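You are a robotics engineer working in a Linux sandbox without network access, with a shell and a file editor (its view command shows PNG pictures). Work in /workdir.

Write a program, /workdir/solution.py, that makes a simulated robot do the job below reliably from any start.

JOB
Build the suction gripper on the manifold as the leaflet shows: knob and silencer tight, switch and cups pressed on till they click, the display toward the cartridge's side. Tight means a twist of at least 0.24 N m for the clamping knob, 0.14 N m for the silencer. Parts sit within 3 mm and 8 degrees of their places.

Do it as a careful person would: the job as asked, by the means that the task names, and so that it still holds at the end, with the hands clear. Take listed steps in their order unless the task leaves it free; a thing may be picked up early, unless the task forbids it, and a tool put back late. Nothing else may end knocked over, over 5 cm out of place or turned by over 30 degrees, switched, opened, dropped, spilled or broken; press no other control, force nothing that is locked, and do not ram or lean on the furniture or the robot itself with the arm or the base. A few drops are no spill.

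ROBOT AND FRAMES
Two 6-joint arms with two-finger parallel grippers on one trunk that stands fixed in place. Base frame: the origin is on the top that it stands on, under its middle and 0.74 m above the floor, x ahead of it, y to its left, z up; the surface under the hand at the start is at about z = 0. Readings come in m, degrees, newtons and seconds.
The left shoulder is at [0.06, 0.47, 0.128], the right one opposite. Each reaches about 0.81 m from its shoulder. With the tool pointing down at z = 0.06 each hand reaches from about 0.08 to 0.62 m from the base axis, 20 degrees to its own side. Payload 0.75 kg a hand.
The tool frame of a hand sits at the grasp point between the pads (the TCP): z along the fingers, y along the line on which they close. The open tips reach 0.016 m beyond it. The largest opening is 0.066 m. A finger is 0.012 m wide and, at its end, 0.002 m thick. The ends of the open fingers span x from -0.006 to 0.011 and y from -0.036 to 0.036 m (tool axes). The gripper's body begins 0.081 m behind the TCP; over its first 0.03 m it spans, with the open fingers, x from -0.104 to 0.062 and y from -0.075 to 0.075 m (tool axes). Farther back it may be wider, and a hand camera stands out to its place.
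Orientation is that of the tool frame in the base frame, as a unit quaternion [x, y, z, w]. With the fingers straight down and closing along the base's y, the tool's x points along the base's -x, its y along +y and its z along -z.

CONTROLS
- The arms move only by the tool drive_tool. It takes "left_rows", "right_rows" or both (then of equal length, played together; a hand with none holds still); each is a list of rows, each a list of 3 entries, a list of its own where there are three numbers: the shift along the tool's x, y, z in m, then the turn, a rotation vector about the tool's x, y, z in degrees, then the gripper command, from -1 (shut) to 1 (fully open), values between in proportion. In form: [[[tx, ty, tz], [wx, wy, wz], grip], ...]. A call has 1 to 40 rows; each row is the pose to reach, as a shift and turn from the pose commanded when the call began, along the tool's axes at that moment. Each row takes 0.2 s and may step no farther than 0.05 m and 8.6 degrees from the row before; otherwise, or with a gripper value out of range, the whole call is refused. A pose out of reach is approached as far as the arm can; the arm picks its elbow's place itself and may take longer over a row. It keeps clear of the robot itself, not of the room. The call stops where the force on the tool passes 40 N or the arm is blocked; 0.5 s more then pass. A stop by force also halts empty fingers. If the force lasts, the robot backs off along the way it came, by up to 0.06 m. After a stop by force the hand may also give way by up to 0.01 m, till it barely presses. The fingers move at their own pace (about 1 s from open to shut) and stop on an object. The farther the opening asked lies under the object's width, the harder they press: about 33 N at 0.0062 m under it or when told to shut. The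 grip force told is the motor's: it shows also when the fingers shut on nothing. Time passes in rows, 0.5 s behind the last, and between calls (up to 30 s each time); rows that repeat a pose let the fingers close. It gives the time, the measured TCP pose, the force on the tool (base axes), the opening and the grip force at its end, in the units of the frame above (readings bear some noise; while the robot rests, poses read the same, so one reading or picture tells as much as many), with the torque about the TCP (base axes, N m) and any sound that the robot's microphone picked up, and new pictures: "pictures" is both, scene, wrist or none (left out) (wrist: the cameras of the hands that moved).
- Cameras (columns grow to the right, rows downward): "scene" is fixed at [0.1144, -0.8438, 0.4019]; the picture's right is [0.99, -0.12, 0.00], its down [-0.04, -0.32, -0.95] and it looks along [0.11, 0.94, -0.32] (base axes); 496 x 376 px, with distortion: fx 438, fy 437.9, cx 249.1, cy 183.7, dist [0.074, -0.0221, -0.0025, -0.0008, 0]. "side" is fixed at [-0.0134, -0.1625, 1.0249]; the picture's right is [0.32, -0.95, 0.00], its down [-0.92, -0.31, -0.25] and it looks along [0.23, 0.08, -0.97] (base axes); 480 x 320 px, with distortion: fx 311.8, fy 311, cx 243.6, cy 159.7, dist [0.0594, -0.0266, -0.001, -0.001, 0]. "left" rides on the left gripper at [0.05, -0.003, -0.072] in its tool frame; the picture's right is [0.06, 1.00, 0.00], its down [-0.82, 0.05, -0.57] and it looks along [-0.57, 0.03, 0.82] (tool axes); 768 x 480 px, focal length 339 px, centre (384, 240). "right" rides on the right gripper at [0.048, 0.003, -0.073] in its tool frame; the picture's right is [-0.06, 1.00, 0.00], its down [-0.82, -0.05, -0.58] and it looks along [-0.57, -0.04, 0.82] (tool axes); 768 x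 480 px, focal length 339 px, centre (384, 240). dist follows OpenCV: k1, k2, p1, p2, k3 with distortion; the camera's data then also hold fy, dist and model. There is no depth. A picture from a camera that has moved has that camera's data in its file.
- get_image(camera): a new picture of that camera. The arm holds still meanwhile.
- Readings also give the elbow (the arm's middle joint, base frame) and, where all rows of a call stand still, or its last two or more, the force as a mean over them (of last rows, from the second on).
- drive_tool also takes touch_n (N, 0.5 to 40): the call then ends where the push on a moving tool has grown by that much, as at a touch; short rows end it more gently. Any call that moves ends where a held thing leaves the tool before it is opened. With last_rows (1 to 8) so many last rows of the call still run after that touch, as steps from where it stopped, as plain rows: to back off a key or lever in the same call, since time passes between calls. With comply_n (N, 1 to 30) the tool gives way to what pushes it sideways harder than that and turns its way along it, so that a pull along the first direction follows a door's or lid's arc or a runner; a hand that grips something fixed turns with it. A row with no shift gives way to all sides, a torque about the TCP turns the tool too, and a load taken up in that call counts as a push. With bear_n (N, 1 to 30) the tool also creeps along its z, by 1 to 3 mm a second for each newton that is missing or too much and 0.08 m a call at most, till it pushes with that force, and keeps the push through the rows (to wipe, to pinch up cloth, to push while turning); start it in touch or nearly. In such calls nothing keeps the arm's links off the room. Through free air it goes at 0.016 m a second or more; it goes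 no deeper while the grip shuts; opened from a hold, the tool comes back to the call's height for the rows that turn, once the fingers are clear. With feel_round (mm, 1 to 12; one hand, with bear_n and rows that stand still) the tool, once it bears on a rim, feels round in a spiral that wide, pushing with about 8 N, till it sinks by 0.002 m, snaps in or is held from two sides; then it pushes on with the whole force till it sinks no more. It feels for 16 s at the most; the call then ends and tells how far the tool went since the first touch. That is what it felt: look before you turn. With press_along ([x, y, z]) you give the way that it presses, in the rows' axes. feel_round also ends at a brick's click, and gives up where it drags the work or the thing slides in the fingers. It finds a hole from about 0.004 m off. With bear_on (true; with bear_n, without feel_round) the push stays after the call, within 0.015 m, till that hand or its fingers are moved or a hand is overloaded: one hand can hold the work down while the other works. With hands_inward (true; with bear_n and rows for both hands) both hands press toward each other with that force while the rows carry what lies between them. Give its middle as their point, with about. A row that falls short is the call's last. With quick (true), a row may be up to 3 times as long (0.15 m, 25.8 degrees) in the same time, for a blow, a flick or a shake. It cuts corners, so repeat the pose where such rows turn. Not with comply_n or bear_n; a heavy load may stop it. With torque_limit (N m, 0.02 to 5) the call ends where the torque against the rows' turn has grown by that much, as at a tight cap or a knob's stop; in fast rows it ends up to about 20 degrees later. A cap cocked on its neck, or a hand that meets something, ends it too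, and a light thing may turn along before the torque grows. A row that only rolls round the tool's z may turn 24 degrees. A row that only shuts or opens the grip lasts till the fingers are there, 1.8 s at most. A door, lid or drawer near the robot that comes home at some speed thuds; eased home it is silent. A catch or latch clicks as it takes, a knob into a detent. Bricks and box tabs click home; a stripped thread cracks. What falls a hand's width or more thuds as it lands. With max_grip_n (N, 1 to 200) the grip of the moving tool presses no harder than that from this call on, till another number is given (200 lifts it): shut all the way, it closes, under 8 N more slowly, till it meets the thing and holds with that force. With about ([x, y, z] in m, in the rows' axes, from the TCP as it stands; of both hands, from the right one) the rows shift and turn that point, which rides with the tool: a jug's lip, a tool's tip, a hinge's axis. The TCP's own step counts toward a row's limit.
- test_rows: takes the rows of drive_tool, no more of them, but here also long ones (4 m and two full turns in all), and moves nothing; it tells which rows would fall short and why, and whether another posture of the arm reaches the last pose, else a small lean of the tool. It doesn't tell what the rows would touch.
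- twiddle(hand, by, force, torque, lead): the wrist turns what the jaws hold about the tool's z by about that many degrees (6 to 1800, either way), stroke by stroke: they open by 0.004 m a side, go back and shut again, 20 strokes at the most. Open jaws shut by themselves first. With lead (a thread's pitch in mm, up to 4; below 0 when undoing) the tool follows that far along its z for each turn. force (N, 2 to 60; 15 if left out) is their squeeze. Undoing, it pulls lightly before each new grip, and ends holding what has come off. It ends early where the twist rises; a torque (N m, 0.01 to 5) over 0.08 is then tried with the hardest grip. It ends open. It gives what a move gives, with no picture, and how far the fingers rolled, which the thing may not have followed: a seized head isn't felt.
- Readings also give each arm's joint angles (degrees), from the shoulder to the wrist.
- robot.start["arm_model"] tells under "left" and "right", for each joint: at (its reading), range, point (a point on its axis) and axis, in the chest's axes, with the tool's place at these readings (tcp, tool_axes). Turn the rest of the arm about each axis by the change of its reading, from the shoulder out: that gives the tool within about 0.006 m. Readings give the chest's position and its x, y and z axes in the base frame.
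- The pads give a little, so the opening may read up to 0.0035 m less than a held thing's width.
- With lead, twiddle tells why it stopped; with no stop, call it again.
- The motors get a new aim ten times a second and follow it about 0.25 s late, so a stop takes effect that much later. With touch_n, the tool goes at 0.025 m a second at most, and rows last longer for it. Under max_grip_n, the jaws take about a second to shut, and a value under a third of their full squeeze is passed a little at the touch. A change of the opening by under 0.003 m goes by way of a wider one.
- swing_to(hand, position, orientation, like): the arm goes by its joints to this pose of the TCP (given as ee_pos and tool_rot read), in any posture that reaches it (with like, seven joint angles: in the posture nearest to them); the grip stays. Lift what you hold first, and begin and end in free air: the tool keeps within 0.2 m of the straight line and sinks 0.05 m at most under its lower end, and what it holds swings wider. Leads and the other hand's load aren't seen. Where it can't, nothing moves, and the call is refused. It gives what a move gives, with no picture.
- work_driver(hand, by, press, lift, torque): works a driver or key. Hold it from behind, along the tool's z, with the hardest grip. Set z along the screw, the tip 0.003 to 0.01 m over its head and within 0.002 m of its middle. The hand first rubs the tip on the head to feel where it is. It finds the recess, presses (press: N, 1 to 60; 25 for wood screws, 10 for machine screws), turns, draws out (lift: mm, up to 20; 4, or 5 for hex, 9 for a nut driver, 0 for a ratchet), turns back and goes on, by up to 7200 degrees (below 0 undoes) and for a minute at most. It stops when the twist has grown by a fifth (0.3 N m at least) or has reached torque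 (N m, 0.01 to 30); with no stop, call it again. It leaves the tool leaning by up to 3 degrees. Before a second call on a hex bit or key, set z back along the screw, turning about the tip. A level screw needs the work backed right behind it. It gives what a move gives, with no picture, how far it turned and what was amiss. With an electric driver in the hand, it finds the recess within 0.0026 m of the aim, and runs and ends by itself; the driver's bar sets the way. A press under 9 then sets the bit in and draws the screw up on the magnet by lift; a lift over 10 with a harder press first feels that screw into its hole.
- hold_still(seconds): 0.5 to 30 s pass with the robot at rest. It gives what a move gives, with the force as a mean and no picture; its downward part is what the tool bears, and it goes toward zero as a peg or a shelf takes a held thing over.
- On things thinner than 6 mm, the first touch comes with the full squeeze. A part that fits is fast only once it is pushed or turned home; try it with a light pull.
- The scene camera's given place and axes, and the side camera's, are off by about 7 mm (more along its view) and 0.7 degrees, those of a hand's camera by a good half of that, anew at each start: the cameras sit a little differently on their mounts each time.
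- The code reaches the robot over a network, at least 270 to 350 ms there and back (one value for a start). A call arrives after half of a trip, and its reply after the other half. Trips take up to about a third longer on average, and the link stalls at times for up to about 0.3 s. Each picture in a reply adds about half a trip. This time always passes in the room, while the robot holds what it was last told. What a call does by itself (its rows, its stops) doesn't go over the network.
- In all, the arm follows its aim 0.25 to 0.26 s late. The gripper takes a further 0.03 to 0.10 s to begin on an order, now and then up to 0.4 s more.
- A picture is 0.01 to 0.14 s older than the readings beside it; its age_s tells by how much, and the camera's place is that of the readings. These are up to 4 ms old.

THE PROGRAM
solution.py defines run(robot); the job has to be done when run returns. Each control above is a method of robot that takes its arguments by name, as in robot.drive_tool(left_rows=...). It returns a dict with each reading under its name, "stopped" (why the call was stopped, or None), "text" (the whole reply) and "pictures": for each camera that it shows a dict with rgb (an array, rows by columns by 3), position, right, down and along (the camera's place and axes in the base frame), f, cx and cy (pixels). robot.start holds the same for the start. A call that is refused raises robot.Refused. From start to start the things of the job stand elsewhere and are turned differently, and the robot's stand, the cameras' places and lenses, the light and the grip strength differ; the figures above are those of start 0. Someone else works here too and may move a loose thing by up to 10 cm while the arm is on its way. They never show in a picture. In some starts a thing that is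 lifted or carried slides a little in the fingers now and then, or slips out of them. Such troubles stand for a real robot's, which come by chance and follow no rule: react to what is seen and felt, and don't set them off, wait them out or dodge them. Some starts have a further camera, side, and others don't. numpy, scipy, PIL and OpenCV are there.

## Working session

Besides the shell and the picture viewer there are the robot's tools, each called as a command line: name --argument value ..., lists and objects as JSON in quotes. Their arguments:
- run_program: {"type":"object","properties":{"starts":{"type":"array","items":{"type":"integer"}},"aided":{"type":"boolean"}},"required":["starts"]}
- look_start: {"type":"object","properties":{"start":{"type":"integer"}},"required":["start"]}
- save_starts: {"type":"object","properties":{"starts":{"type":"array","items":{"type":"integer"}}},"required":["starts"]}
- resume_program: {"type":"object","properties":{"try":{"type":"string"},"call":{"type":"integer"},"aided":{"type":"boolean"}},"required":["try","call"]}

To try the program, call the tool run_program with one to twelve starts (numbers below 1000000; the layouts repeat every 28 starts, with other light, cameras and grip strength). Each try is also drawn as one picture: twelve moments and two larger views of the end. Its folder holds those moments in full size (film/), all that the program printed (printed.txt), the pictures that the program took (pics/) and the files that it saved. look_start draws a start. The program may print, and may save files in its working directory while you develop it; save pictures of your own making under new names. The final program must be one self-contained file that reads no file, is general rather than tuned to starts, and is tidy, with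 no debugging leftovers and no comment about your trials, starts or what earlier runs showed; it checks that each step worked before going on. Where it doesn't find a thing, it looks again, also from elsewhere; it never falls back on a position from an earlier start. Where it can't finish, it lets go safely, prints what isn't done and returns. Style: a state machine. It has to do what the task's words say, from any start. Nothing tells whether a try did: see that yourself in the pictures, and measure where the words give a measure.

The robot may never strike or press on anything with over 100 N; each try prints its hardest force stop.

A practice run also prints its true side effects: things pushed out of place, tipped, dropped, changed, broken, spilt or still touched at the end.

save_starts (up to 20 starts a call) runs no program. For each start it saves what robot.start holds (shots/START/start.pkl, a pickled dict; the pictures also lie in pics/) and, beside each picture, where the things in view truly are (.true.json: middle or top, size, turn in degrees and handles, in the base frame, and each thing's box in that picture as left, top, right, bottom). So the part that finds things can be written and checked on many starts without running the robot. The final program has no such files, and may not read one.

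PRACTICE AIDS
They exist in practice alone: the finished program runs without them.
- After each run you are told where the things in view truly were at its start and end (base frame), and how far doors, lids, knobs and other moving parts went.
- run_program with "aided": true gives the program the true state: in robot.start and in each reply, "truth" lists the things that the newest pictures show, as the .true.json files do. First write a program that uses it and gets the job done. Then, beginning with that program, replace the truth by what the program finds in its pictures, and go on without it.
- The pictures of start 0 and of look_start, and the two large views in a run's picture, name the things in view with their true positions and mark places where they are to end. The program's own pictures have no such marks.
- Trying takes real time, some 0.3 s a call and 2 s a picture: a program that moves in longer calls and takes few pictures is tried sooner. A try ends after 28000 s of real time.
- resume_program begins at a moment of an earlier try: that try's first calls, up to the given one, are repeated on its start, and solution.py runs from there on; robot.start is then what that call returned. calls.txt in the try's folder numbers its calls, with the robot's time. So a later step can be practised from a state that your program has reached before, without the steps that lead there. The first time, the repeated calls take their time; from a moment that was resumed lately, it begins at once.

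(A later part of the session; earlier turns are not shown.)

```bash
cd /workdir && cat src/p7_plan.py && python3 dev/build.py dev/stress.py
```

```text
# ---------------------------------------------------------------- planning


class Terrain:
    """A map of how high things stand on the table, which rates the room round a hand."""

    MARGINS = ((1, 40.0), (3, 3.0), (6, 0.7))

    def __init__(self, scene, solids):
        self.failures = scene.failures
        self.heights = np.float32(np.maximum(scene.clutter, scene.leaflet))
        self.heights[self.heights == 0] = -50
        for shape, pose in solids:
            for piece in shape.pieces:
                corners = apply(pose, piece.corners)
                inside = np.zeros(self.heights.shape, np.uint8)
                inside = fill_hull(inside, table_cells(corners)[:, ::-1], 1) > 0
                self.heights[inside] = np.maximum(self.heights[inside], corners[:, 2].max())
        self.grown = [cv2.dilate(self.heights, disc(size)) + size - 1 for size, _ in self.MARGINS]

    def crowding(self, poses, points):
        """For each tool pose, a cost for how near the given points of the hand come to things."""
        points = apply_each(poses, points)
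        cells, heights = table_cells(points), points[..., 2]
        return sum(price * np.any(heights < grown[cells[..., 0], cells[..., 1]], 1)
                   for grown, (_, price) in zip(self.grown, self.MARGINS))

    def bad_luck(self, poses):
        """For each tool pose, a cost for the setbacks that were met in much the same pose."""
        return sum(6.0 * (length(poses[:, :3, 3] - failure[:3, 3]) < 30)
                   * (np.sum(poses[:, :3, :3] * failure[:3, :3], (1, 2)) > 2.8)
                   for failure in self.failures)

    def room(self):
        """For each cell the distance to the nearest thing."""
        free = (self.heights < 0).astype(np.uint8)
        return cv2.distanceTransform(free, cv2.DIST_L2, 5) * CELL


def hand_points(gap):
    """Points on the fingers, and on the body and camera of a hand."""
    fingers = [(x, sign * (gap / 2 + y), z) for sign in (1, -1)
               for z, low, high, thick in np.linspace((16, -1.6, 8, 2), (-50, -27, 23, 30), 12)
               for x in np.linspace(low, high, 4) for y in (thick / 5, thick)]
    body = itertools.product(np.linspace(-104, 62, 11), np.linspace(-75, 75, 9), (-81, -111))
    camera = itertools.product((40, 55, 70), (-24, -8, 8, 24), (-60, -85))
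    wrist = [heading(angle) * 55 - Z_AXIS * z for angle in range(0, 360, 45) for z in (150, 200)]
    return np.array(fingers), np.array([*body, *camera, *wrist])


class Stance:
    """A pose of a part, with the cost of holding it there for each arm and grasp."""

    PLAY = 14.0

    def __init__(self, kind, pose, arms, terrain, mounting=False):
        self.kind, self.pose = kind, pose
        tools = (pose @ kind.spins)[None] @ kind.grasps[:, None]
        fingers, body = hand_points(kind.widths.max() + self.PLAY)
        lowest = [(tools[..., 2, :3] @ points.T).min(-1) + tools[..., 2, 3]
                  for points in (fingers, body)]
        floor = min(0, apply(pose, kind.shape.corners)[:, 2].min())
        allowed = (lowest[0] > floor + 1) & (lowest[1] > floor + 8) & (tools[..., 2, 2] < -0.5)
        if mounting:
            allowed &= np.isfinite(kind.mount_costs)[:, None]
        else:
            allowed &= abs(tools[..., 2, 1]) < 0.3
        tools, points = tools[allowed], np.r_[fingers, body]
        leeway = shift(*pose[:2, 2] * (kind.depth + 10 if mounting else 0), 8)
        strains = np.array([self.strain(arm, tools, leeway @ tools, mounting)
                            + self.cramp(arm, tools, points) for arm in arms])
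        reached = np.isfinite(strains).any(0)
        if reached.any():
            strains[:, reached] += terrain.crowding(tools[reached], points)
        costs = np.full((len(arms), *allowed.shape), np.inf)
        costs[:, allowed] = (strains + terrain.bad_luck(tools) + (1 + tools[:, 2, 2]) * 2
                             + abs(tools[:, 2, 1]) * 3)
        self.spin = costs.argmin(2)
        self.costs = costs.min(2) + kind.grasp_costs + (kind.mount_costs if mounting else 0)

    def strain(self, arm, tools, lifted, mounting):
        """How awkward tool poses are for an arm: near a limit, stretched out or folded tight."""
        kinematics, joints = arm.kinematics, arm.kinematics.solve(tools)
        margins = np.minimum(kinematics.margin(tools), kinematics.margin(lifted))
        care = 1.5 if not mounting else 10 if self.kind.torque else 5
        return (np.where(margins > 0, np.maximum(0, 10 - margins) / 10, np.inf)
                + care * (np.maximum(0, 42 - joints[:, 2]) / 18) ** 2
                + (joints[:, 5] / (100 if mounting else 200)) ** 2)

    def cramp(self, arm, tools, points):
        """A cost for coming near the box round an arm's foot, which the robot will not enter."""
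        foot = arm.kinematics.shoulder * (1, 1, 0)
        if length(self.pose[:3, 3] - foot) > 380:
            return 0
        room = (abs(apply_each(tools, points) - foot) - (105, 105, 84)).max(2).min(1)
        return (np.maximum(0, 18 - room) / 2.5) ** 2

    def part_pose(self, arm, grasp):
        return self.pose @ self.kind.spins[self.spin[arm, grasp]]


class Move:
    """One pick and place: an arm takes a thing by a grasp to a goal, a seat or a free spot."""

    def __init__(self, thing, arms, start, end, seat=None):
        costs = start.costs + end.costs
        arm, grasp = np.unravel_index(costs.argmin(), costs.shape)
        self.thing, self.arm, self.seat, self.cost = thing, arms[arm], seat, costs.min()
        self.kind, self.width = thing.kind, thing.kind.widths[grasp]
        self.origin, self.goal = start.part_pose(arm, grasp), end.part_pose(arm, grasp)
        self.spin = inverse(thing.pose) @ self.origin
        self.held = inverse(thing.kind.grasps[grasp])
        self.holding, self.tries, self.turned, self.best_fit = False, 0, 0, 0.0
        self.may_topple = thing.is_overturned
        self.info = thing.kind.pitches[grasp], grasp, start.costs[arm, grasp], end.costs[arm, grasp]  #dbg

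    @property
    def grasp_pose(self):
        return self.thing.pose @ self.spin @ inverse(self.held)

    @property
    def hover_pose(self):
        top = apply(self.thing.pose, self.kind.shape.corners)[:, 2].max()
        return shift(z=top + 22 - self.grasp_pose[2, 3]) @ self.grasp_pose

    @property
    def pinch(self):
        return apply(self.held, self.kind.pinch)

    @property
    def foot(self):
        return self.held[:3, 3]

    @property
    def way(self):
        return Z_AXIS if self.seat is None else self.goal[:3, 2]

    @property
    def depth(self):
        return 0 if self.seat is None else self.kind.depth

    @property
    def is_begun(self):
        """Whether the part was left on its seat, so that it only has to be brought home."""
        miss = to_twist(inverse(self.goal) @ self.origin)
        return (self.seat is not None and length(miss[:2]) < 3.5 and miss[2] < self.depth + 1
                and length(miss[3:5 if self.kind.is_round else 6]) < 10)

    def tool_at(self, height):
        """The tool's pose that holds the part so far short of its goal."""
        return shift(*self.way * height) @ self.goal @ inverse(self.held)


class Planner:
    """Finds the next move that brings a part toward its seat, by way of the table if need be."""

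    DETOUR = 7.0

    def __init__(self, arms, scene):
        self.arms, self.scene = arms, scene

    def stance(self, thing, pose, solids, mounting=False):
        return Stance(thing.kind, pose, self.arms, Terrain(self.scene, solids), mounting)

    def next_move(self, thing, seat, may_mount=True):
        """The cheapest move, or None if no hand can do any."""
        solids = self.scene.solids(thing)
        start = self.stance(thing, thing.pose, solids)
        end = self.stance(thing, self.scene.seat(thing.kind, seat), solids, True)
        moves = [Move(thing, self.arms, start, end, seat)] if may_mount else []
        if not any(move.cost < self.DETOUR + start.costs.min() + end.costs.min() for move in moves):
            moves.append(self.detour(thing, start, end))
        return min((move for move in moves if move and np.isfinite(move.cost)),
                   key=lambda move: move.cost, default=None)

    def detour(self, thing, start, end):
        """The first move on the cheapest way over stops on free spots of the table."""
        kind = thing.kind
        terrain = Terrain(self.scene, self.scene.solids(thing) + self.scene.reserved())
        rests = [rest for rest in kind.rests
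                 if rest is kind.rests[0] or rest[2, 2] > thing.pose[2, 2] - 0.5]
        if thing.is_overturned:
            rests.append(kind.resting(90))
        stops = [Stance(kind, shift(*spot) @ turn(z=yaw) @ rest, self.arms, terrain)
                 for spot in self.free_spots(kind, terrain) for rest in rests
                 for yaw in ([0] if kind.is_round and abs(rest[2, 2]) > 0.9 else range(0, 360, 60))]
        if not stops:
            return None
        costs = np.array([stop.costs.ravel() for stop in stops])
        links = np.array([(costs + row).min(1) for row in costs]) + self.DETOUR
        ahead = (costs + end.costs.ravel()).min(1)
        for _ in range(2):
            ahead = np.minimum(ahead, (links + ahead).min(1))
        totals = (costs + start.costs.ravel()).min(1) + self.DETOUR + ahead
        move = Move(thing, self.arms, start, stops[totals.argmin()])
        move.cost = totals.min()
        return move

    def free_spots(self, kind, terrain, count=8):
        room = terrain.room() - kind.shape.radius
        x, y = TABLE[..., 0], TABLE[..., 1]
        merit = np.minimum(room, 35) - abs(y) / 25 - abs(x - 220) / 25 + 100
        merit[(room < 8) | (x < 110) | (x > 420) | (abs(y) > 380)] = 0
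        spots = []
        while len(spots) < count and merit.max() > 0:
            spots.append(TABLE[np.unravel_index(merit.argmax(), merit.shape)])
            merit[length(TABLE - spots[-1]) < 90] = 0
        return spots

    def way_in(self, move):
        """Where the hand stops for its first look: behind the grasp if there is room, else over."""
        poses = np.array([shift(z=25) @ move.grasp_pose @ shift(z=-55),
                          shift(z=15) @ move.hover_pose])
        terrain = Terrain(self.scene, self.scene.solids(move.thing))
        return poses[terrain.crowding(poses, np.concatenate(hand_points(OPEN))).argmin()]

    def way_out(self, move):
        """The level shift, mostly none, after which a picked part can be lifted straight up."""
        shifts = np.concatenate([heading(np.arange(12) * 30) * far for far in range(0, 50, 10)])
        poses = np.array([shift(*aside + Z_AXIS * 25) @ move.arm.pose for aside in shifts])
        points = np.concatenate([apply(move.held, move.kind.shape.corners),
                                 *hand_points(move.width)])
        terrain = Terrain(self.scene, self.scene.solids(move.thing))
        return shifts[(terrain.crowding(poses, points) + length(shifts) / 4).argmin()]

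    def in_the_way(self, thing):
        """Whether a loose part blocks the build, or could hardly be picked beside it."""
        solids, reserved = self.scene.solids(thing), self.scene.reserved()
        cells = table_cells(apply(thing.pose, thing.kind.shape.corners))
        if (Terrain(self.scene, reserved).grown[-1][cells[:, 0], cells[:, 1]] > 40).any():
            return length(thing.middle - self.scene.manifold[:3, 3]) < 180
        return (length(thing.middle - self.scene.manifold[:3, 3]) < 220
                and self.stance(thing, thing.pose, solids + reserved).costs.min()
                > self.stance(thing, thing.pose, solids).costs.min() + 2.5)
2145 lines
```

run_program --starts '[57,58,67,68,70,71]' --aided true

```text
start 57: the program ran to its end; ended at 2712 s after 1360 calls; force stops 0; side effects: none; picture: runs/037_start57/film.png
truly, at the start (base frame, m): ejector cartridge middle [0.121, 0.206, 0.01], turned 25.0 degrees; cross plate middle [0.4, 0.314, 0.006], turned 94.0 degrees; spring plunger middle [0.255, -0.039, 0.025], turned -171.0 degrees; spring plunger middle [0.467, 0.181, 0.025], turned 133.0 degrees; spring plunger middle [0.455, 0.009, 0.025], turned 122.0 degrees; spring plunger middle [0.412, -0.037, 0.025], turned -85.0 degrees; clamping knob middle [0.161, -0.13, 0.014], turned -98.0 degrees; silencer middle [0.483, 0.057, 0.033], turned 71.0 degrees; vacuum switch middle [0.303, 0.071, 0.012], turned 21.0 degrees; suction cup middle [0.193, -0.301, 0.013], turned 148.0 degrees; suction cup middle [0.392, 0.14, 0.013], turned 148.0 degrees; suction cup middle [0.138, 0.074, 0.013], turned 74.0 degrees; suction cup middle [0.462, -0.128, 0.013], turned -5.0 degrees; plunger holder middle [0.34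, -0.19, 0.008], turned -90.0 degrees; fittings holder middle [0.24, 0.285, 0.012], turned -90.0 degrees; leaflet middle [0.616, 0.05, 0.133], turned -89.0 degrees
truly, at the end (base frame, m): ejector cartridge middle [0.359, 0.05, 0.039], turned -90.0 degrees; cross plate middle [0.38, 0.05, 0.064], turned 135.0 degrees; spring plunger middle [0.331, 0.002, 0.082], turned -71.0 degrees; spring plunger middle [0.428, 0.002, 0.082], turned -108.0 degrees; spring plunger middle [0.332, 0.099, 0.082], turned -15.0 degrees; spring plunger middle [0.428, 0.098, 0.082], turned -131.0 degrees; clamping knob middle [0.38, 0.05, 0.084], turned -111.0 degrees; silencer middle [0.38, -0.003, 0.083], turned 4.0 degrees; vacuum switch middle [0.38, 0.103, 0.071], turned -89.0 degrees; suction cup middle [0.428, 0.002, 0.112], turned -106.0 degrees; suction cup middle [0.332, 0.099, 0.112], turned 169.0 degrees; suction cup middle [0.428, 0.098, 0.112], turned 105.0 degrees; suction cup middle [0.331, 0.002, 0.112], turned -156.0 degrees; fittings holder middle [0.24, 0.285, 0.012], turned -90.0 degrees; plunger holder middle [0.34, -0.19, 0.008], turned -90.0 degrees
Setback: the switch is not where it was.
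Setback: test drop of the cartridge.
Setback: test drop of the cross plate.
Setback: test drop of the silencer.
Setback: test drop of the plunger.
Setback: the plunger is not where it was.
Setback: the plunger is not where it was.
Setback: the plunger did not find its way in.
Setback: test drop of the plunger.
Setback: the cup is not where it was.
Setback: test drop of the cup.
Setback: test drop of the cup.

start 58: the program ran to its end; ended at 2303 s after 1154 calls; force stops 8, the hardest at 56 N; side effects: none; picture: runs/037_start58/film.png
truly, at the start (base frame, m): ejector cartridge middle [0.246, 0.332, 0.017], turned 81.0 degrees; cross plate middle [0.46, 0.344, 0.006], turned 78.0 degrees; spring plunger middle [0.251, 0.086, 0.025], turned 67.0 degrees; spring plunger middle [0.144, 0.202, 0.025], turned -128.0 degrees; spring plunger middle [0.107, -0.303, 0.025], turned -46.0 degrees; spring plunger middle [0.424, -0.119, 0.025], turned -152.0 degrees; clamping knob middle [0.089, 0.101, 0.014], turned -176.0 degrees; silencer middle [0.282, 0.485, 0.033], turned -41.0 degrees; vacuum switch middle [0.114, 0.026, 0.022], turned -95.0 degrees; suction cup middle [0.422, 0.21, 0.013], turned -17.0 degrees; suction cup middle [0.245, -0.286, 0.013], turned -131.0 degrees; suction cup middle [0.193, 0.044, 0.013], turned 49.0 degrees; suction cup middle [0.221, -0.161, 0.013], turned -59.0 degrees; fittings holder middle [0.177, 0.325, 0.012], turned -77.0 degrees; plunger holder middle [0.29, -0.14, 0.008], turned -90.0 degrees
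truly, at the end (base frame, m): ejector cartridge middle [0.31, 0.1, 0.039], turned -90.0 degrees; cross plate middle [0.33, 0.1, 0.064], turned 45.0 degrees; spring plunger middle [0.378, 0.148, 0.082], turned 126.0 degrees; spring plunger middle [0.282, 0.052, 0.082], turned -11.0 degrees; spring plunger middle [0.378, 0.052, 0.082], turned 164.0 degrees; spring plunger middle [0.282, 0.148, 0.082], turned -43.0 degrees; clamping knob middle [0.33, 0.1, 0.084], turned -89.0 degrees; silencer middle [0.33, 0.047, 0.083], turned -111.0 degrees; vacuum switch middle [0.33, 0.153, 0.071], turned -90.0 degrees; suction cup middle [0.378, 0.148, 0.112], turned 13.0 degrees; suction cup middle [0.26, 0.135, 0.013], turned 70.0 degrees; suction cup middle [0.282, 0.148, 0.112], turned 135.0 degrees; suction cup middle [0.378, 0.052, 0.112], turned -75.0 degrees; fittings holder middle [0.176, 0.325, 0.012], turned -77.0 degrees; plunger holder middle [0.29, -0.14, 0.008], turned -90.0 degrees
Setback: test drop of the knob.
Setback: test drop of the plunger.
Setback: test drop of the plunger.
Setback: stopped in row 9 (left hand): the held thing left the tool; the commanded pose is now the measured one.
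Setback: test drop of the cup.
Setback: test drop of the cup.
Setback: the left arm fell short of a pose.
Setback: the left arm fell short of a pose.
Setback: stopped in row 5 (left hand): the force on the tool passed its limit at 40 N (the readings are from after the stop); the commanded pose is now the measured one.
Setback: stopped in row 5 (left hand): the force on the tool passed its limit at 40 N (the readings are from after the stop); the commanded pose is now the measured one.
Setback: stopped in row 9 (left hand): the force on the tool passed its limit at 40 N (the readings are from after the stop); the commanded pose is now the measured one.
Setback: stopped in row 5 (left hand): the force on the tool passed its limit at 56 N (the readings are from after the stop); the commanded pose is now the measured one.
Setback: stopped in row 5 (left hand): the force on the tool passed its limit at 47 N (the readings are from after the stop); the commanded pose is now the measured one.
Setback: stopped in row 5 (left hand): the force on the tool passed its limit at 46 N (the readings are from after the stop); the commanded pose is now the measured one.
Setback: the cup is not where it was.
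Setback: stopped in row 3 (left hand): the force on the tool passed its limit at 40 N (the readings are from after the stop); the commanded pose is now the measured one.
Not done: cup 4 of 4 is not mounted.

start 67: the program ran to its end; ended at 763 s after 351 calls; force stops 0; side effects: none; picture: runs/037_start67/film.png
truly, at the start (base frame, m): ejector cartridge middle [0.301, 0.135, 0.01], turned -76.0 degrees; cross plate middle [0.384, 0.251, 0.006], turned -3.0 degrees; spring plunger middle [0.229, -0.237, 0.025], turned 0.0 degrees; spring plunger middle [0.431, -0.085, 0.025], turned 88.0 degrees; spring plunger middle [0.31, -0.334, 0.025], turned 17.0 degrees; spring plunger middle [0.359, -0.065, 0.025], turned 80.0 degrees; clamping knob middle [0.412, -0.154, 0.014], turned -117.0 degrees; silencer middle [0.333, 0.389, 0.033], turned -7.0 degrees; vacuum switch middle [0.176, 0.07, 0.022], turned -73.0 degrees; suction cup middle [0.208, 0.01, 0.013], turned 167.0 degrees; suction cup middle [0.291, -0.004, 0.013], turned -165.0 degrees; suction cup middle [0.102, 0.022, 0.013], turned -120.0 degrees; suction cup middle [0.224, -0.154, 0.013], turned -175.0 degrees; plunger holder middle [0.34, -0.19, 0.008], turned -90.0 degrees; leaflet middle [0.602, 0.146, 0.133], turned -96.0 degrees; fittings holder middle [0.24, 0.285, 0.012], turned -90.0 degrees
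truly, at the end (base frame, m): ejector cartridge middle [0.36, 0.05, 0.039], turned 90.0 degrees; cross plate middle [0.371, 0.187, 0.036], turned -6.0 degrees; spring plunger middle [0.229, -0.237, 0.025], turned 0.0 degrees; spring plunger middle [0.431, -0.085, 0.025], turned 88.0 degrees; spring plunger middle [0.31, -0.334, 0.025], turned 17.0 degrees; spring plunger middle [0.359, -0.065, 0.025], turned 80.0 degrees; clamping knob middle [0.412, -0.154, 0.014], turned -117.0 degrees; silencer middle [0.333, 0.389, 0.033], turned -7.0 degrees; vacuum switch middle [0.175, 0.068, 0.022], turned -74.0 degrees; suction cup middle [0.137, 0.199, 0.013], turned 168.0 degrees; suction cup middle [0.22, -0.038, 0.013], turned 150.0 degrees; suction cup middle [0.102, 0.022, 0.013], turned -120.0 degrees; suction cup middle [0.224, -0.154, 0.013], turned -175.0 degrees; fittings holder middle [0.24, 0.285, 0.012], turned -90.0 degrees; plunger holder middle [0.34, -0.19, 0.008], turned -90.0 degrees; leaflet middle [0.602, 0.146, 0.133], turned -96.0 degrees
Setback: test drop of the cartridge.
Setback: test drop of the cross plate.
Setback: the cross plate is not where it was.
Setback: the cross plate is not where it was.
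Setback: the cross plate is not where it was.
Setback: the cross plate is not where it was.
Setback: the cross plate is not where it was.
Setback: the cross plate is not where it was.
Not done: cross plate 1 of 1 is not mounted.
Not done: knob 1 of 1 is not mounted.
Not done: silencer 1 of 1 is not mounted.
Not done: switch 1 of 1 is not mounted.
Not done: plunger 1 of 4 is not mounted.
Not done: plunger 2 of 4 is not mounted.
Not done: plunger 3 of 4 is not mounted.
Not done: plunger 4 of 4 is not mounted.
Not done: cup 1 of 4 is not mounted.
Not done: cup 2 of 4 is not mounted.
Not done: cup 3 of 4 is not mounted.
Not done: cup 4 of 4 is not mounted.

start 68: the program ran to its end; ended at 2230 s after 1152 calls; force stops 0; side effects: none; picture: runs/037_start68/film.png
truly, at the start (base frame, m): ejector cartridge middle [0.386, 0.273, 0.01], turned -163.0 degrees; cross plate middle [0.412, 0.202, 0.006], turned 60.0 degrees; spring plunger middle [0.435, -0.033, 0.025], turned 156.0 degrees; spring plunger middle [0.165, 0.08, 0.025], turned -149.0 degrees; spring plunger middle [0.279, 0.008, 0.025], turned -102.0 degrees; spring plunger middle [0.242, -0.138, 0.025], turned 143.0 degrees; clamping knob middle [0.159, 0.015, 0.014], turned 154.0 degrees; silencer middle [0.195, 0.374, 0.033], turned 155.0 degrees; vacuum switch middle [0.255, 0.073, 0.022], turned 147.0 degrees; suction cup middle [0.311, -0.1, 0.013], turned -49.0 degrees; suction cup middle [0.438, -0.121, 0.013], turned -172.0 degrees; suction cup middle [0.072, -0.182, 0.013], turned 51.0 degrees; suction cup middle [0.357, -0.421, 0.013], turned 7.0 degrees; plunger holder middle [0.34, -0.24, 0.008], turned -90.0 degrees; fittings holder middle [0.24, 0.235, 0.012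], turned -90.0 degrees; leaflet middle [0.643, 0.058, 0.133], turned -89.0 degrees
truly, at the end (base frame, m): ejector cartridge middle [0.36, 0.0, 0.039], turned 90.0 degrees; cross plate middle [0.38, 0.001, 0.064], turned 45.0 degrees; spring plunger middle [0.332, 0.049, 0.082], turned 131.0 degrees; spring plunger middle [0.332, -0.047, 0.082], turned -17.0 degrees; spring plunger middle [0.429, 0.048, 0.082], turned -88.0 degrees; spring plunger middle [0.428, -0.048, 0.082], turned 111.0 degrees; clamping knob middle [0.38, 0.0, 0.084], turned 124.0 degrees; silencer middle [0.38, -0.053, 0.083], turned 66.0 degrees; vacuum switch middle [0.38, 0.053, 0.071], turned -90.0 degrees; suction cup middle [0.332, 0.049, 0.112], turned -57.0 degrees; suction cup middle [0.332, -0.047, 0.112], turned 13.0 degrees; suction cup middle [0.429, 0.048, 0.112], turned 6.0 degrees; suction cup middle [0.428, -0.048, 0.112], turned 36.0 degrees; plunger holder middle [0.34, -0.24, 0.008], turned -90.0 degrees; fittings holder middle [0.24, 0.235, 0.012], turned -90.0 degrees
Setback: test drop of the cartridge.
Setback: test drop of the silencer.
Setback: test drop of the plunger.
Setback: test drop of the plunger.
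Setback: test drop of the cup.
Setback: the fingers did not close well on the cup.
Setback: the fingers did not close well on the cup.
Setback: test drop of the cup.

start 70: the program ran to its end; ended at 2548 s after 1290 calls; force stops 1, the hardest at 42 N; side effects: none; picture: runs/037_start70/film.png
truly, at the start (base frame, m): ejector cartridge middle [0.319, 0.305, 0.01], turned 177.0 degrees; cross plate middle [0.417, 0.342, 0.006], turned 113.0 degrees; spring plunger middle [0.254, -0.256, 0.025], turned 17.0 degrees; spring plunger middle [0.265, -0.144, 0.025], turned -69.0 degrees; spring plunger middle [0.417, -0.172, 0.025], turned 19.0 degrees; spring plunger middle [0.21, -0.078, 0.025], turned -179.0 degrees; clamping knob middle [0.181, 0.044, 0.014], turned -23.0 degrees; silencer middle [0.283, 0.152, 0.033], turned 52.0 degrees; vacuum switch middle [0.276, 0.06, 0.022], turned 44.0 degrees; suction cup middle [0.45, 0.003, 0.013], turned 73.0 degrees; suction cup middle [0.148, -0.159, 0.013], turned 91.0 degrees; suction cup middle [0.507, -0.076, 0.013], turned 117.0 degrees; suction cup middle [0.21, -0.169, 0.013], turned 115.0 degrees; plunger holder middle [0.34, -0.09, 0.008], turned -90.0 degrees; fittings holder middle [0.24, 0.385, 0.012], turned -90.0 degrees; leaflet middle [0.655, 0.118, 0.133], turned -92.0 degrees
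truly, at the end (base frame, m): ejector cartridge middle [0.359, 0.15, 0.039], turned 91.0 degrees; cross plate middle [0.38, 0.15, 0.064], turned 44.0 degrees; spring plunger middle [0.332, 0.103, 0.082], turned 99.0 degrees; spring plunger middle [0.333, 0.199, 0.082], turned -63.0 degrees; spring plunger middle [0.428, 0.101, 0.082], turned 96.0 degrees; spring plunger middle [0.429, 0.198, 0.082], turned -133.0 degrees; clamping knob middle [0.38, 0.15, 0.084], turned -9.0 degrees; silencer middle [0.38, 0.097, 0.083], turned 52.0 degrees; vacuum switch middle [0.38, 0.203, 0.071], turned -90.0 degrees; suction cup middle [0.428, 0.101, 0.112], turned 100.0 degrees; suction cup middle [0.429, 0.198, 0.112], turned 135.0 degrees; suction cup middle [0.332, 0.103, 0.112], turned -70.0 degrees; suction cup middle [0.333, 0.199, 0.112], turned -156.0 degrees; fittings holder middle [0.24, 0.385, 0.012], turned -90.0 degrees; plunger holder middle [0.34, -0.09, 0.008], turned -90.0 degrees
Setback: test drop of the plunger.
Setback: test drop of the plunger.
Setback: the fingers did not close well on the plunger.
Setback: stopped in row 1 (right hand): the force on the tool passed its limit at 42 N (the readings are from after the stop); the commanded pose is now the measured one.
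Setback: stopped in row 9 (right hand): the held thing left the tool; the commanded pose is now the measured one.
Setback: the plunger is not where it was.
Setback: the cup is not where it was.
Setback: test drop of the cup.
Setback: test drop of the cup.
Setback: test drop of the cup.
Setback: the fingers did not close well on the cup.
Setback: the fingers did not close well on the cup.
Setback: the fingers did not close well on the cup.
Setback: the fingers did not close well on the cup.
Setback: test drop of the cup.
Setback: stopped in row 1 (left hand): the held thing left the tool; the commanded pose is now the measured one.

start 71: the program ran to its end; ended at 2568 s after 1278 calls; force stops 2, the hardest at 51 N; side effects: none; picture: runs/037_start71/film.png
truly, at the start (base frame, m): ejector cartridge middle [0.484, 0.219, 0.01], turned -116.0 degrees; cross plate middle [0.422, 0.385, 0.006], turned 179.0 degrees; spring plunger middle [0.381, 0.278, 0.025], turned -151.0 degrees; spring plunger middle [0.134, -0.203, 0.025], turned 27.0 degrees; spring plunger middle [0.241, -0.137, 0.025], turned 33.0 degrees; spring plunger middle [0.247, 0.074, 0.025], turned -171.0 degrees; clamping knob middle [0.447, 0.028, 0.014], turned -89.0 degrees; silencer middle [0.256, 0.204, 0.033], turned 64.0 degrees; vacuum switch middle [0.33, 0.034, 0.022], turned 165.0 degrees; suction cup middle [0.425, -0.173, 0.013], turned 34.0 degrees; suction cup middle [0.127, 0.161, 0.013], turned -52.0 degrees; suction cup middle [0.336, -0.229, 0.013], turned -22.0 degrees; suction cup middle [0.1, -0.025, 0.013], turned -176.0 degrees; plunger holder middle [0.34, -0.09, 0.008], turned -90.0 degrees; leaflet middle [0.648, 0.166, 0.133], turned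 -92.0 degrees; fittings holder middle [0.24, 0.385, 0.012], turned -90.0 degrees
truly, at the end (base frame, m): ejector cartridge middle [0.36, 0.15, 0.039], turned -90.0 degrees; cross plate middle [0.38, 0.15, 0.064], turned 135.0 degrees; spring plunger middle [0.428, 0.198, 0.082], turned -153.0 degrees; spring plunger middle [0.332, 0.198, 0.082], turned 73.0 degrees; spring plunger middle [0.428, 0.102, 0.082], turned 115.0 degrees; spring plunger middle [0.332, 0.102, 0.082], turned -144.0 degrees; clamping knob middle [0.38, 0.15, 0.084], turned -24.0 degrees; silencer middle [0.38, 0.097, 0.083], turned 1.0 degrees; vacuum switch middle [0.38, 0.203, 0.071], turned -90.0 degrees; suction cup middle [0.332, 0.198, 0.112], turned 173.0 degrees; suction cup middle [0.428, 0.198, 0.112], turned -8.0 degrees; suction cup middle [0.428, 0.102, 0.112], turned 3.0 degrees; suction cup middle [0.332, 0.102, 0.112], turned -161.0 degrees; fittings holder middle [0.24, 0.385, 0.012], turned -90.0 degrees; leaflet middle [0.648, 0.166, 0.133], turned -92.0 degrees; plunger holder middle [0.34, -0.09, 0.008], turned -90.0 degrees
Setback: the cross plate is not where it was.
Setback: test drop of the cross plate.
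Setback: test drop of the knob.
Setback: test drop of the silencer.
Setback: the switch did not show its display.
Setback: test drop of the switch.
Setback: test drop of the plunger.
Setback: stopped in row 16 (left hand): the force on the tool passed its limit at 43 N (the readings are from after the stop); the commanded pose is now the measured one.
Setback: stopped in row 7 (left hand): the force on the tool passed its limit at 51 N (the readings are from after the stop); the commanded pose is now the measured one.
Setback: test drop of the cup.
Setback: test drop of the cup.
Setback: test drop of the cup.
```

```bash
cd /workdir; grep -n -E "PLAN|SETBACK|DROP|ASIDE|FLIP" runs/037_start58/dbg.txt | tail -40 | cut -c1-220; echo; grep -n -E "PLAN|SETBACK|DROP|ASIDE|FLIP" runs/037_start71/dbg.txt | cut -c1-220 | sed -n 15,50p
```

```text
557:[561 1134s] DROP plunger [391.01   2.7  186.74]
558:[561 1134s] SETBACK test drop of the plunger
565:[572 1158s] PLAN plunger right seat 1 cost 1.69 [15.   78.    0.74  0.95] from [ 103.39 -303.87   26.18] to [378.8  47.1  58. ]
605:[602 1214s] PLAN plunger right seat None cost 14.29 [-82.5   40.     0.85   0.58] from [416.51 -21.57   9.57] to [111.89 110.97   9.32]
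635:[628 1261s] PLAN plunger right seat 2 cost 5.86 [52.5  94.    1.19  4.67] from [123.84  88.76   7.32] to [284.15 144.76  58.  ]
674:[658 1318s] PLAN plunger left seat None cost 15.58 [-82.5   40.     1.33   0.58] from [236.31 213.17   8.27] to [ 117.89 -110.97    9.32]
689:[673 1349s] SETBACK stopped in row 9 (left hand): the held thing left the tool; the commanded pose is now the measured one
696:[686 1376s] PLAN plunger left seat None cost 14.31 [105.   115.     0.58   0.56] from [227.53 208.55   8.53] to [111.89 110.97   9.32]
723:[710 1422s] PLAN plunger right seat 3 cost 6.18 [52.5  94.    1.19  4.98] from [123.96  90.01   7.61] to [282.64  48.61  58.  ]
767:[745 1483s] FLIP cup 61 0.56 [30.   84.    0.27  0.29]
794:[776 1550s] FLIP cup 147 2.7 [105.   114.     2.18   0.52]
823:[808 1617s] FLIPPED cup
824:[808 1617s] PLAN cup left seat 0 cost 0.1 [ 7.5  75.    0.07  0.03] from [425.74 204.28  12.78] to [380.39 143.17  99.  ]
862:[834 1666s] PLAN cup right seat 1 cost 0.43 [15.   78.    0.07  0.36] from [ 241.5  -287.85   14.77] to [378.81  47.11  99.  ]
877:[851 1702s] DROP cup [350.11 -24.88 189.66]
878:[851 1702s] SETBACK test drop of the cup
889:[911 1834s] PLAN cup right seat 1 cost 0.43 [15.   78.    0.07  0.36] from [ 219.5  -163.69   14.8 ] to [378.81  47.11  99.  ]
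946:[955 1903s] PLAN cup left seat None cost 15.83 [135.   187.     2.16   2.15] from [129.14  83.97  15.01] to [ 199.68 -169.04   17.1 ]
976:[991 1984s] PLAN cup right seat 2 cost 1.52 [30.   84.    0.61  0.91] from [ 201.1  -167.99   13.76] to [284.14 144.75  99.  ]
990:[1008 2019s] DROP cup [ 217.92 -136.56  189.83]
991:[1008 2019s] SETBACK test drop of the cup
997:[1019 2041s] PLAN cup left seat 2 cost 2.84 [30.   84.    1.92  0.92] from [138.43  70.7   14.81] to [284.14 144.75  99.  ]
1000:[1024 2056s] SETBACK the left arm fell short of a pose
1003:[1029 2063s] PLAN cup left seat 2 cost 2.94 [30.   84.    2.02  0.92] from [138.43  70.7   14.81] to [284.14 144.75  99.  ]
1018:[1045 2096s] SETBACK the left arm fell short of a pose
1047:[1064 2128s] PLAN cup left seat 3 cost 45.59 [22.5  81.   45.13  0.46] from [261.96 131.03  14.44] to [282.58  48.67  99.  ]
1051:[1071 2143s] SETBACK stopped in row 5 (left hand): the force on the tool passed its limit at 40 N (the readings are from after the stop); the commanded pose is now the measured one
1054:[1076 2151s] PLAN cup left seat 3 cost 47.05 [-22.5   63.    45.04   2.01] from [261.32 132.74  12.19] to [282.58  48.67  99.  ]
1058:[1083 2165s] SETBACK stopped in row 5 (left hand): the force on the tool passed its limit at 40 N (the readings are from after the stop); the commanded pose is now the measured one
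1061:[1088 2173s] PLAN cup left seat 3 cost 48.65 [-30.    60.    45.54   3.11] from [262.79 131.81  12.47] to [282.58  48.67  99.  ]
1064:[1091 2179s] SETBACK stopped in row 9 (left hand): the force on the tool passed its limit at 40 N (the readings are from after the stop); the commanded pose is now the measured one
1067:[1096 2186s] PLAN cup left seat 3 cost 50.32 [52.5  93.   45.7   4.63] from [262.79 131.81  12.47] to [282.58  48.67  99.  ]
1071:[1103 2201s] SETBACK stopped in row 5 (left hand): the force on the tool passed its limit at 56 N (the readings are from after the stop); the commanded pose is now the measured one
1074:[1108 2208s] PLAN cup left seat 3 cost 48.22 [30.   85.   46.81  1.41] from [261.09 132.26  11.68] to [282.58  48.67  99.  ]
1079:[1114 2218s] SETBACK stopped in row 5 (left hand): the force on the tool passed its limit at 47 N (the readings are from after the stop); the commanded pose is now the measured one
1082:[1119 2225s] PLAN cup left seat 3 cost 51.21 [-52.5   51.    43.78   7.43] from [262.04 133.27  10.95] to [282.58  48.67  99.  ]
1085:[1123 2236s] SETBACK stopped in row 5 (left hand): the force on the tool passed its limit at 46 N (the readings are from after the stop); the commanded pose is now the measured one
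1088:[1128 2243s] PLAN cup left seat 3 cost 51.53 [22.5  81.   51.07  0.46] from [262.04 133.27  10.95] to [282.58  48.67  99.  ]
1092:[1136 2261s] SETBACK the cup is not where it was
1095:[1139 2265s] SETBACK stopped in row 3 (left hand): the force on the tool passed its limit at 40 N (the readings are from after the stop); the commanded pose is now the measured one

339:[389 843s] PLAN silencer left seat 0 cost 0.01 [ 0.   72.    0.    0.01] from [176.78 -82.14  32.67] to [372.55  95.87  50.  ]
353:[405 874s] DROP silencer [261.16  -1.57 191.86]
354:[405 874s] SETBACK test drop of the silencer
360:[416 899s] PLAN silencer right seat None cost 17.27 [-90.    37.     1.33   0.59] from [280.94 -68.14  12.35] to [ 253.  -216.    12.5]
386:[439 947s] PLAN silencer right seat None cost 8.34 [52.5  93.    0.47  0.86] from [ 218.97 -220.81   10.95] to [190. 232.   0.]
413:[465 998s] PLAN silencer left seat 0 cost 0.01 [ 0.   72.    0.    0.01] from [188.82 230.97  34.65] to [372.55  95.87  50.  ]
510:[562 1208s] SETBACK the switch did not show its display
522:[579 1249s] PLAN switch left seat None cost 14.18 [ 90.   549.     0.41   0.01] from [278.4   21.4   11.73] to [129.25  60.62  11.6 ]
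549:[604 1300s] PLAN switch left seat 0 cost 6.76 [ 52.5  534.     0.42   6.34] from [139.43  41.6   12.95] to [372.35 201.87  49.  ]
564:[620 1330s] DROP switch [291.1  143.32 190.61]
565:[620 1330s] SETBACK test drop of the switch
577:[637 1373s] PLAN switch left seat None cost 18.97 [112.5  559.     4.53   0.69] from [275.39 164.08  12.96] to [129.25  60.62  11.6 ]
604:[661 1419s] PLAN switch left seat 0 cost 6.76 [ 52.5  534.     0.42   6.34] from [138.84  43.06  13.13] to [372.35 201.87  49.  ]
646:[691 1471s] PLAN plunger left seat 0 cost 0.05 [ 7.5  75.    0.02  0.03] from [239.79  72.18  24.66] to [420.5  196.99  58.  ]
661:[707 1500s] DROP plunger [273.4   96.7  187.59]
662:[707 1500s] SETBACK test drop of the plunger
669:[718 1525s] PLAN plunger left seat 0 cost 0.06 [ 7.5  75.    0.02  0.03] from [372.61 276.74  25.28] to [420.5  196.99  58.  ]
718:[755 1588s] PLAN plunger left seat 1 cost 0.63 [15.   78.    0.22  0.4 ] from [ 234.33 -139.19   24.61] to [420.54 100.8   58.  ]
762:[788 1646s] PLAN plunger left seat 2 cost 1.2 [30.   84.    0.29  0.91] from [ 127.93 -204.47   23.01] to [324.36 196.95  58.  ]
810:[825 1707s] PLAN plunger left seat 3 cost 55.53 [-52.5   53.    46.42   9.11] from [295.26 120.22   7.79] to [324.35 100.81  58.  ]
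813:[828 1716s] SETBACK stopped in row 16 (left hand): the force on the tool passed its limit at 43 N (the readings are from after the stop); the commanded pose is now the measured one
816:[833 1723s] PLAN plunger left seat None cost 57.54 [-97.5   34.    44.34   0.54] from [295.26 120.22   7.79] to [ 117.89 -116.97    9.32]
820:[839 1736s] SETBACK stopped in row 7 (left hand): the force on the tool passed its limit at 51 N (the readings are from after the stop); the commanded pose is now the measured one
823:[844 1744s] PLAN plunger right seat None cost 57.67 [112.5  118.    44.35   0.65] from [295.09 119.9    7.02] to [ 117.89 -116.97    9.32]
853:[876 1794s] ASIDE plunger [-10.   0.   0.]
868:[889 1819s] PLAN plunger right seat 3 cost 5.67 [52.5  94.    0.98  4.68] from [129.64 -96.73   6.88] to [324.35 100.81  58.  ]
912:[922 1874s] FLIP cup 61 0.61 [-37.5   57.     0.44   0.17]
940:[953 1939s] FLIP cup 147 45.19 [105.   114.    44.66   0.54]
970:[987 1994s] ASIDE cup [34.64 20.    0.  ]
986:[1007 2041s] FLIPPED cup
987:[1007 2041s] PLAN cup left seat 0 cost 0.05 [ 7.5  75.    0.02  0.03] from [119.51 159.95  12.93] to [420.73 196.76  99.  ]
1026:[1035 2099s] PLAN cup right seat 1 cost 2.59 [37.5  87.    0.64  1.95] from [ 420.19 -175.07   10.33] to [420.55 100.81  99.  ]
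1042:[1053 2135s] DROP cup [ 418.09 -128.37  190.11]
1043:[1053 2135s] SETBACK test drop of the cup
1049:[1065 2162s] PLAN cup right seat 1 cost 3.38 [37.5  87.    1.43  1.95] from [ 331.12 -231.19   10.88] to [420.55 100.81  99.  ]
1064:[1080 2192s] ASIDE cup [-8.66  5.    0.  ]
```

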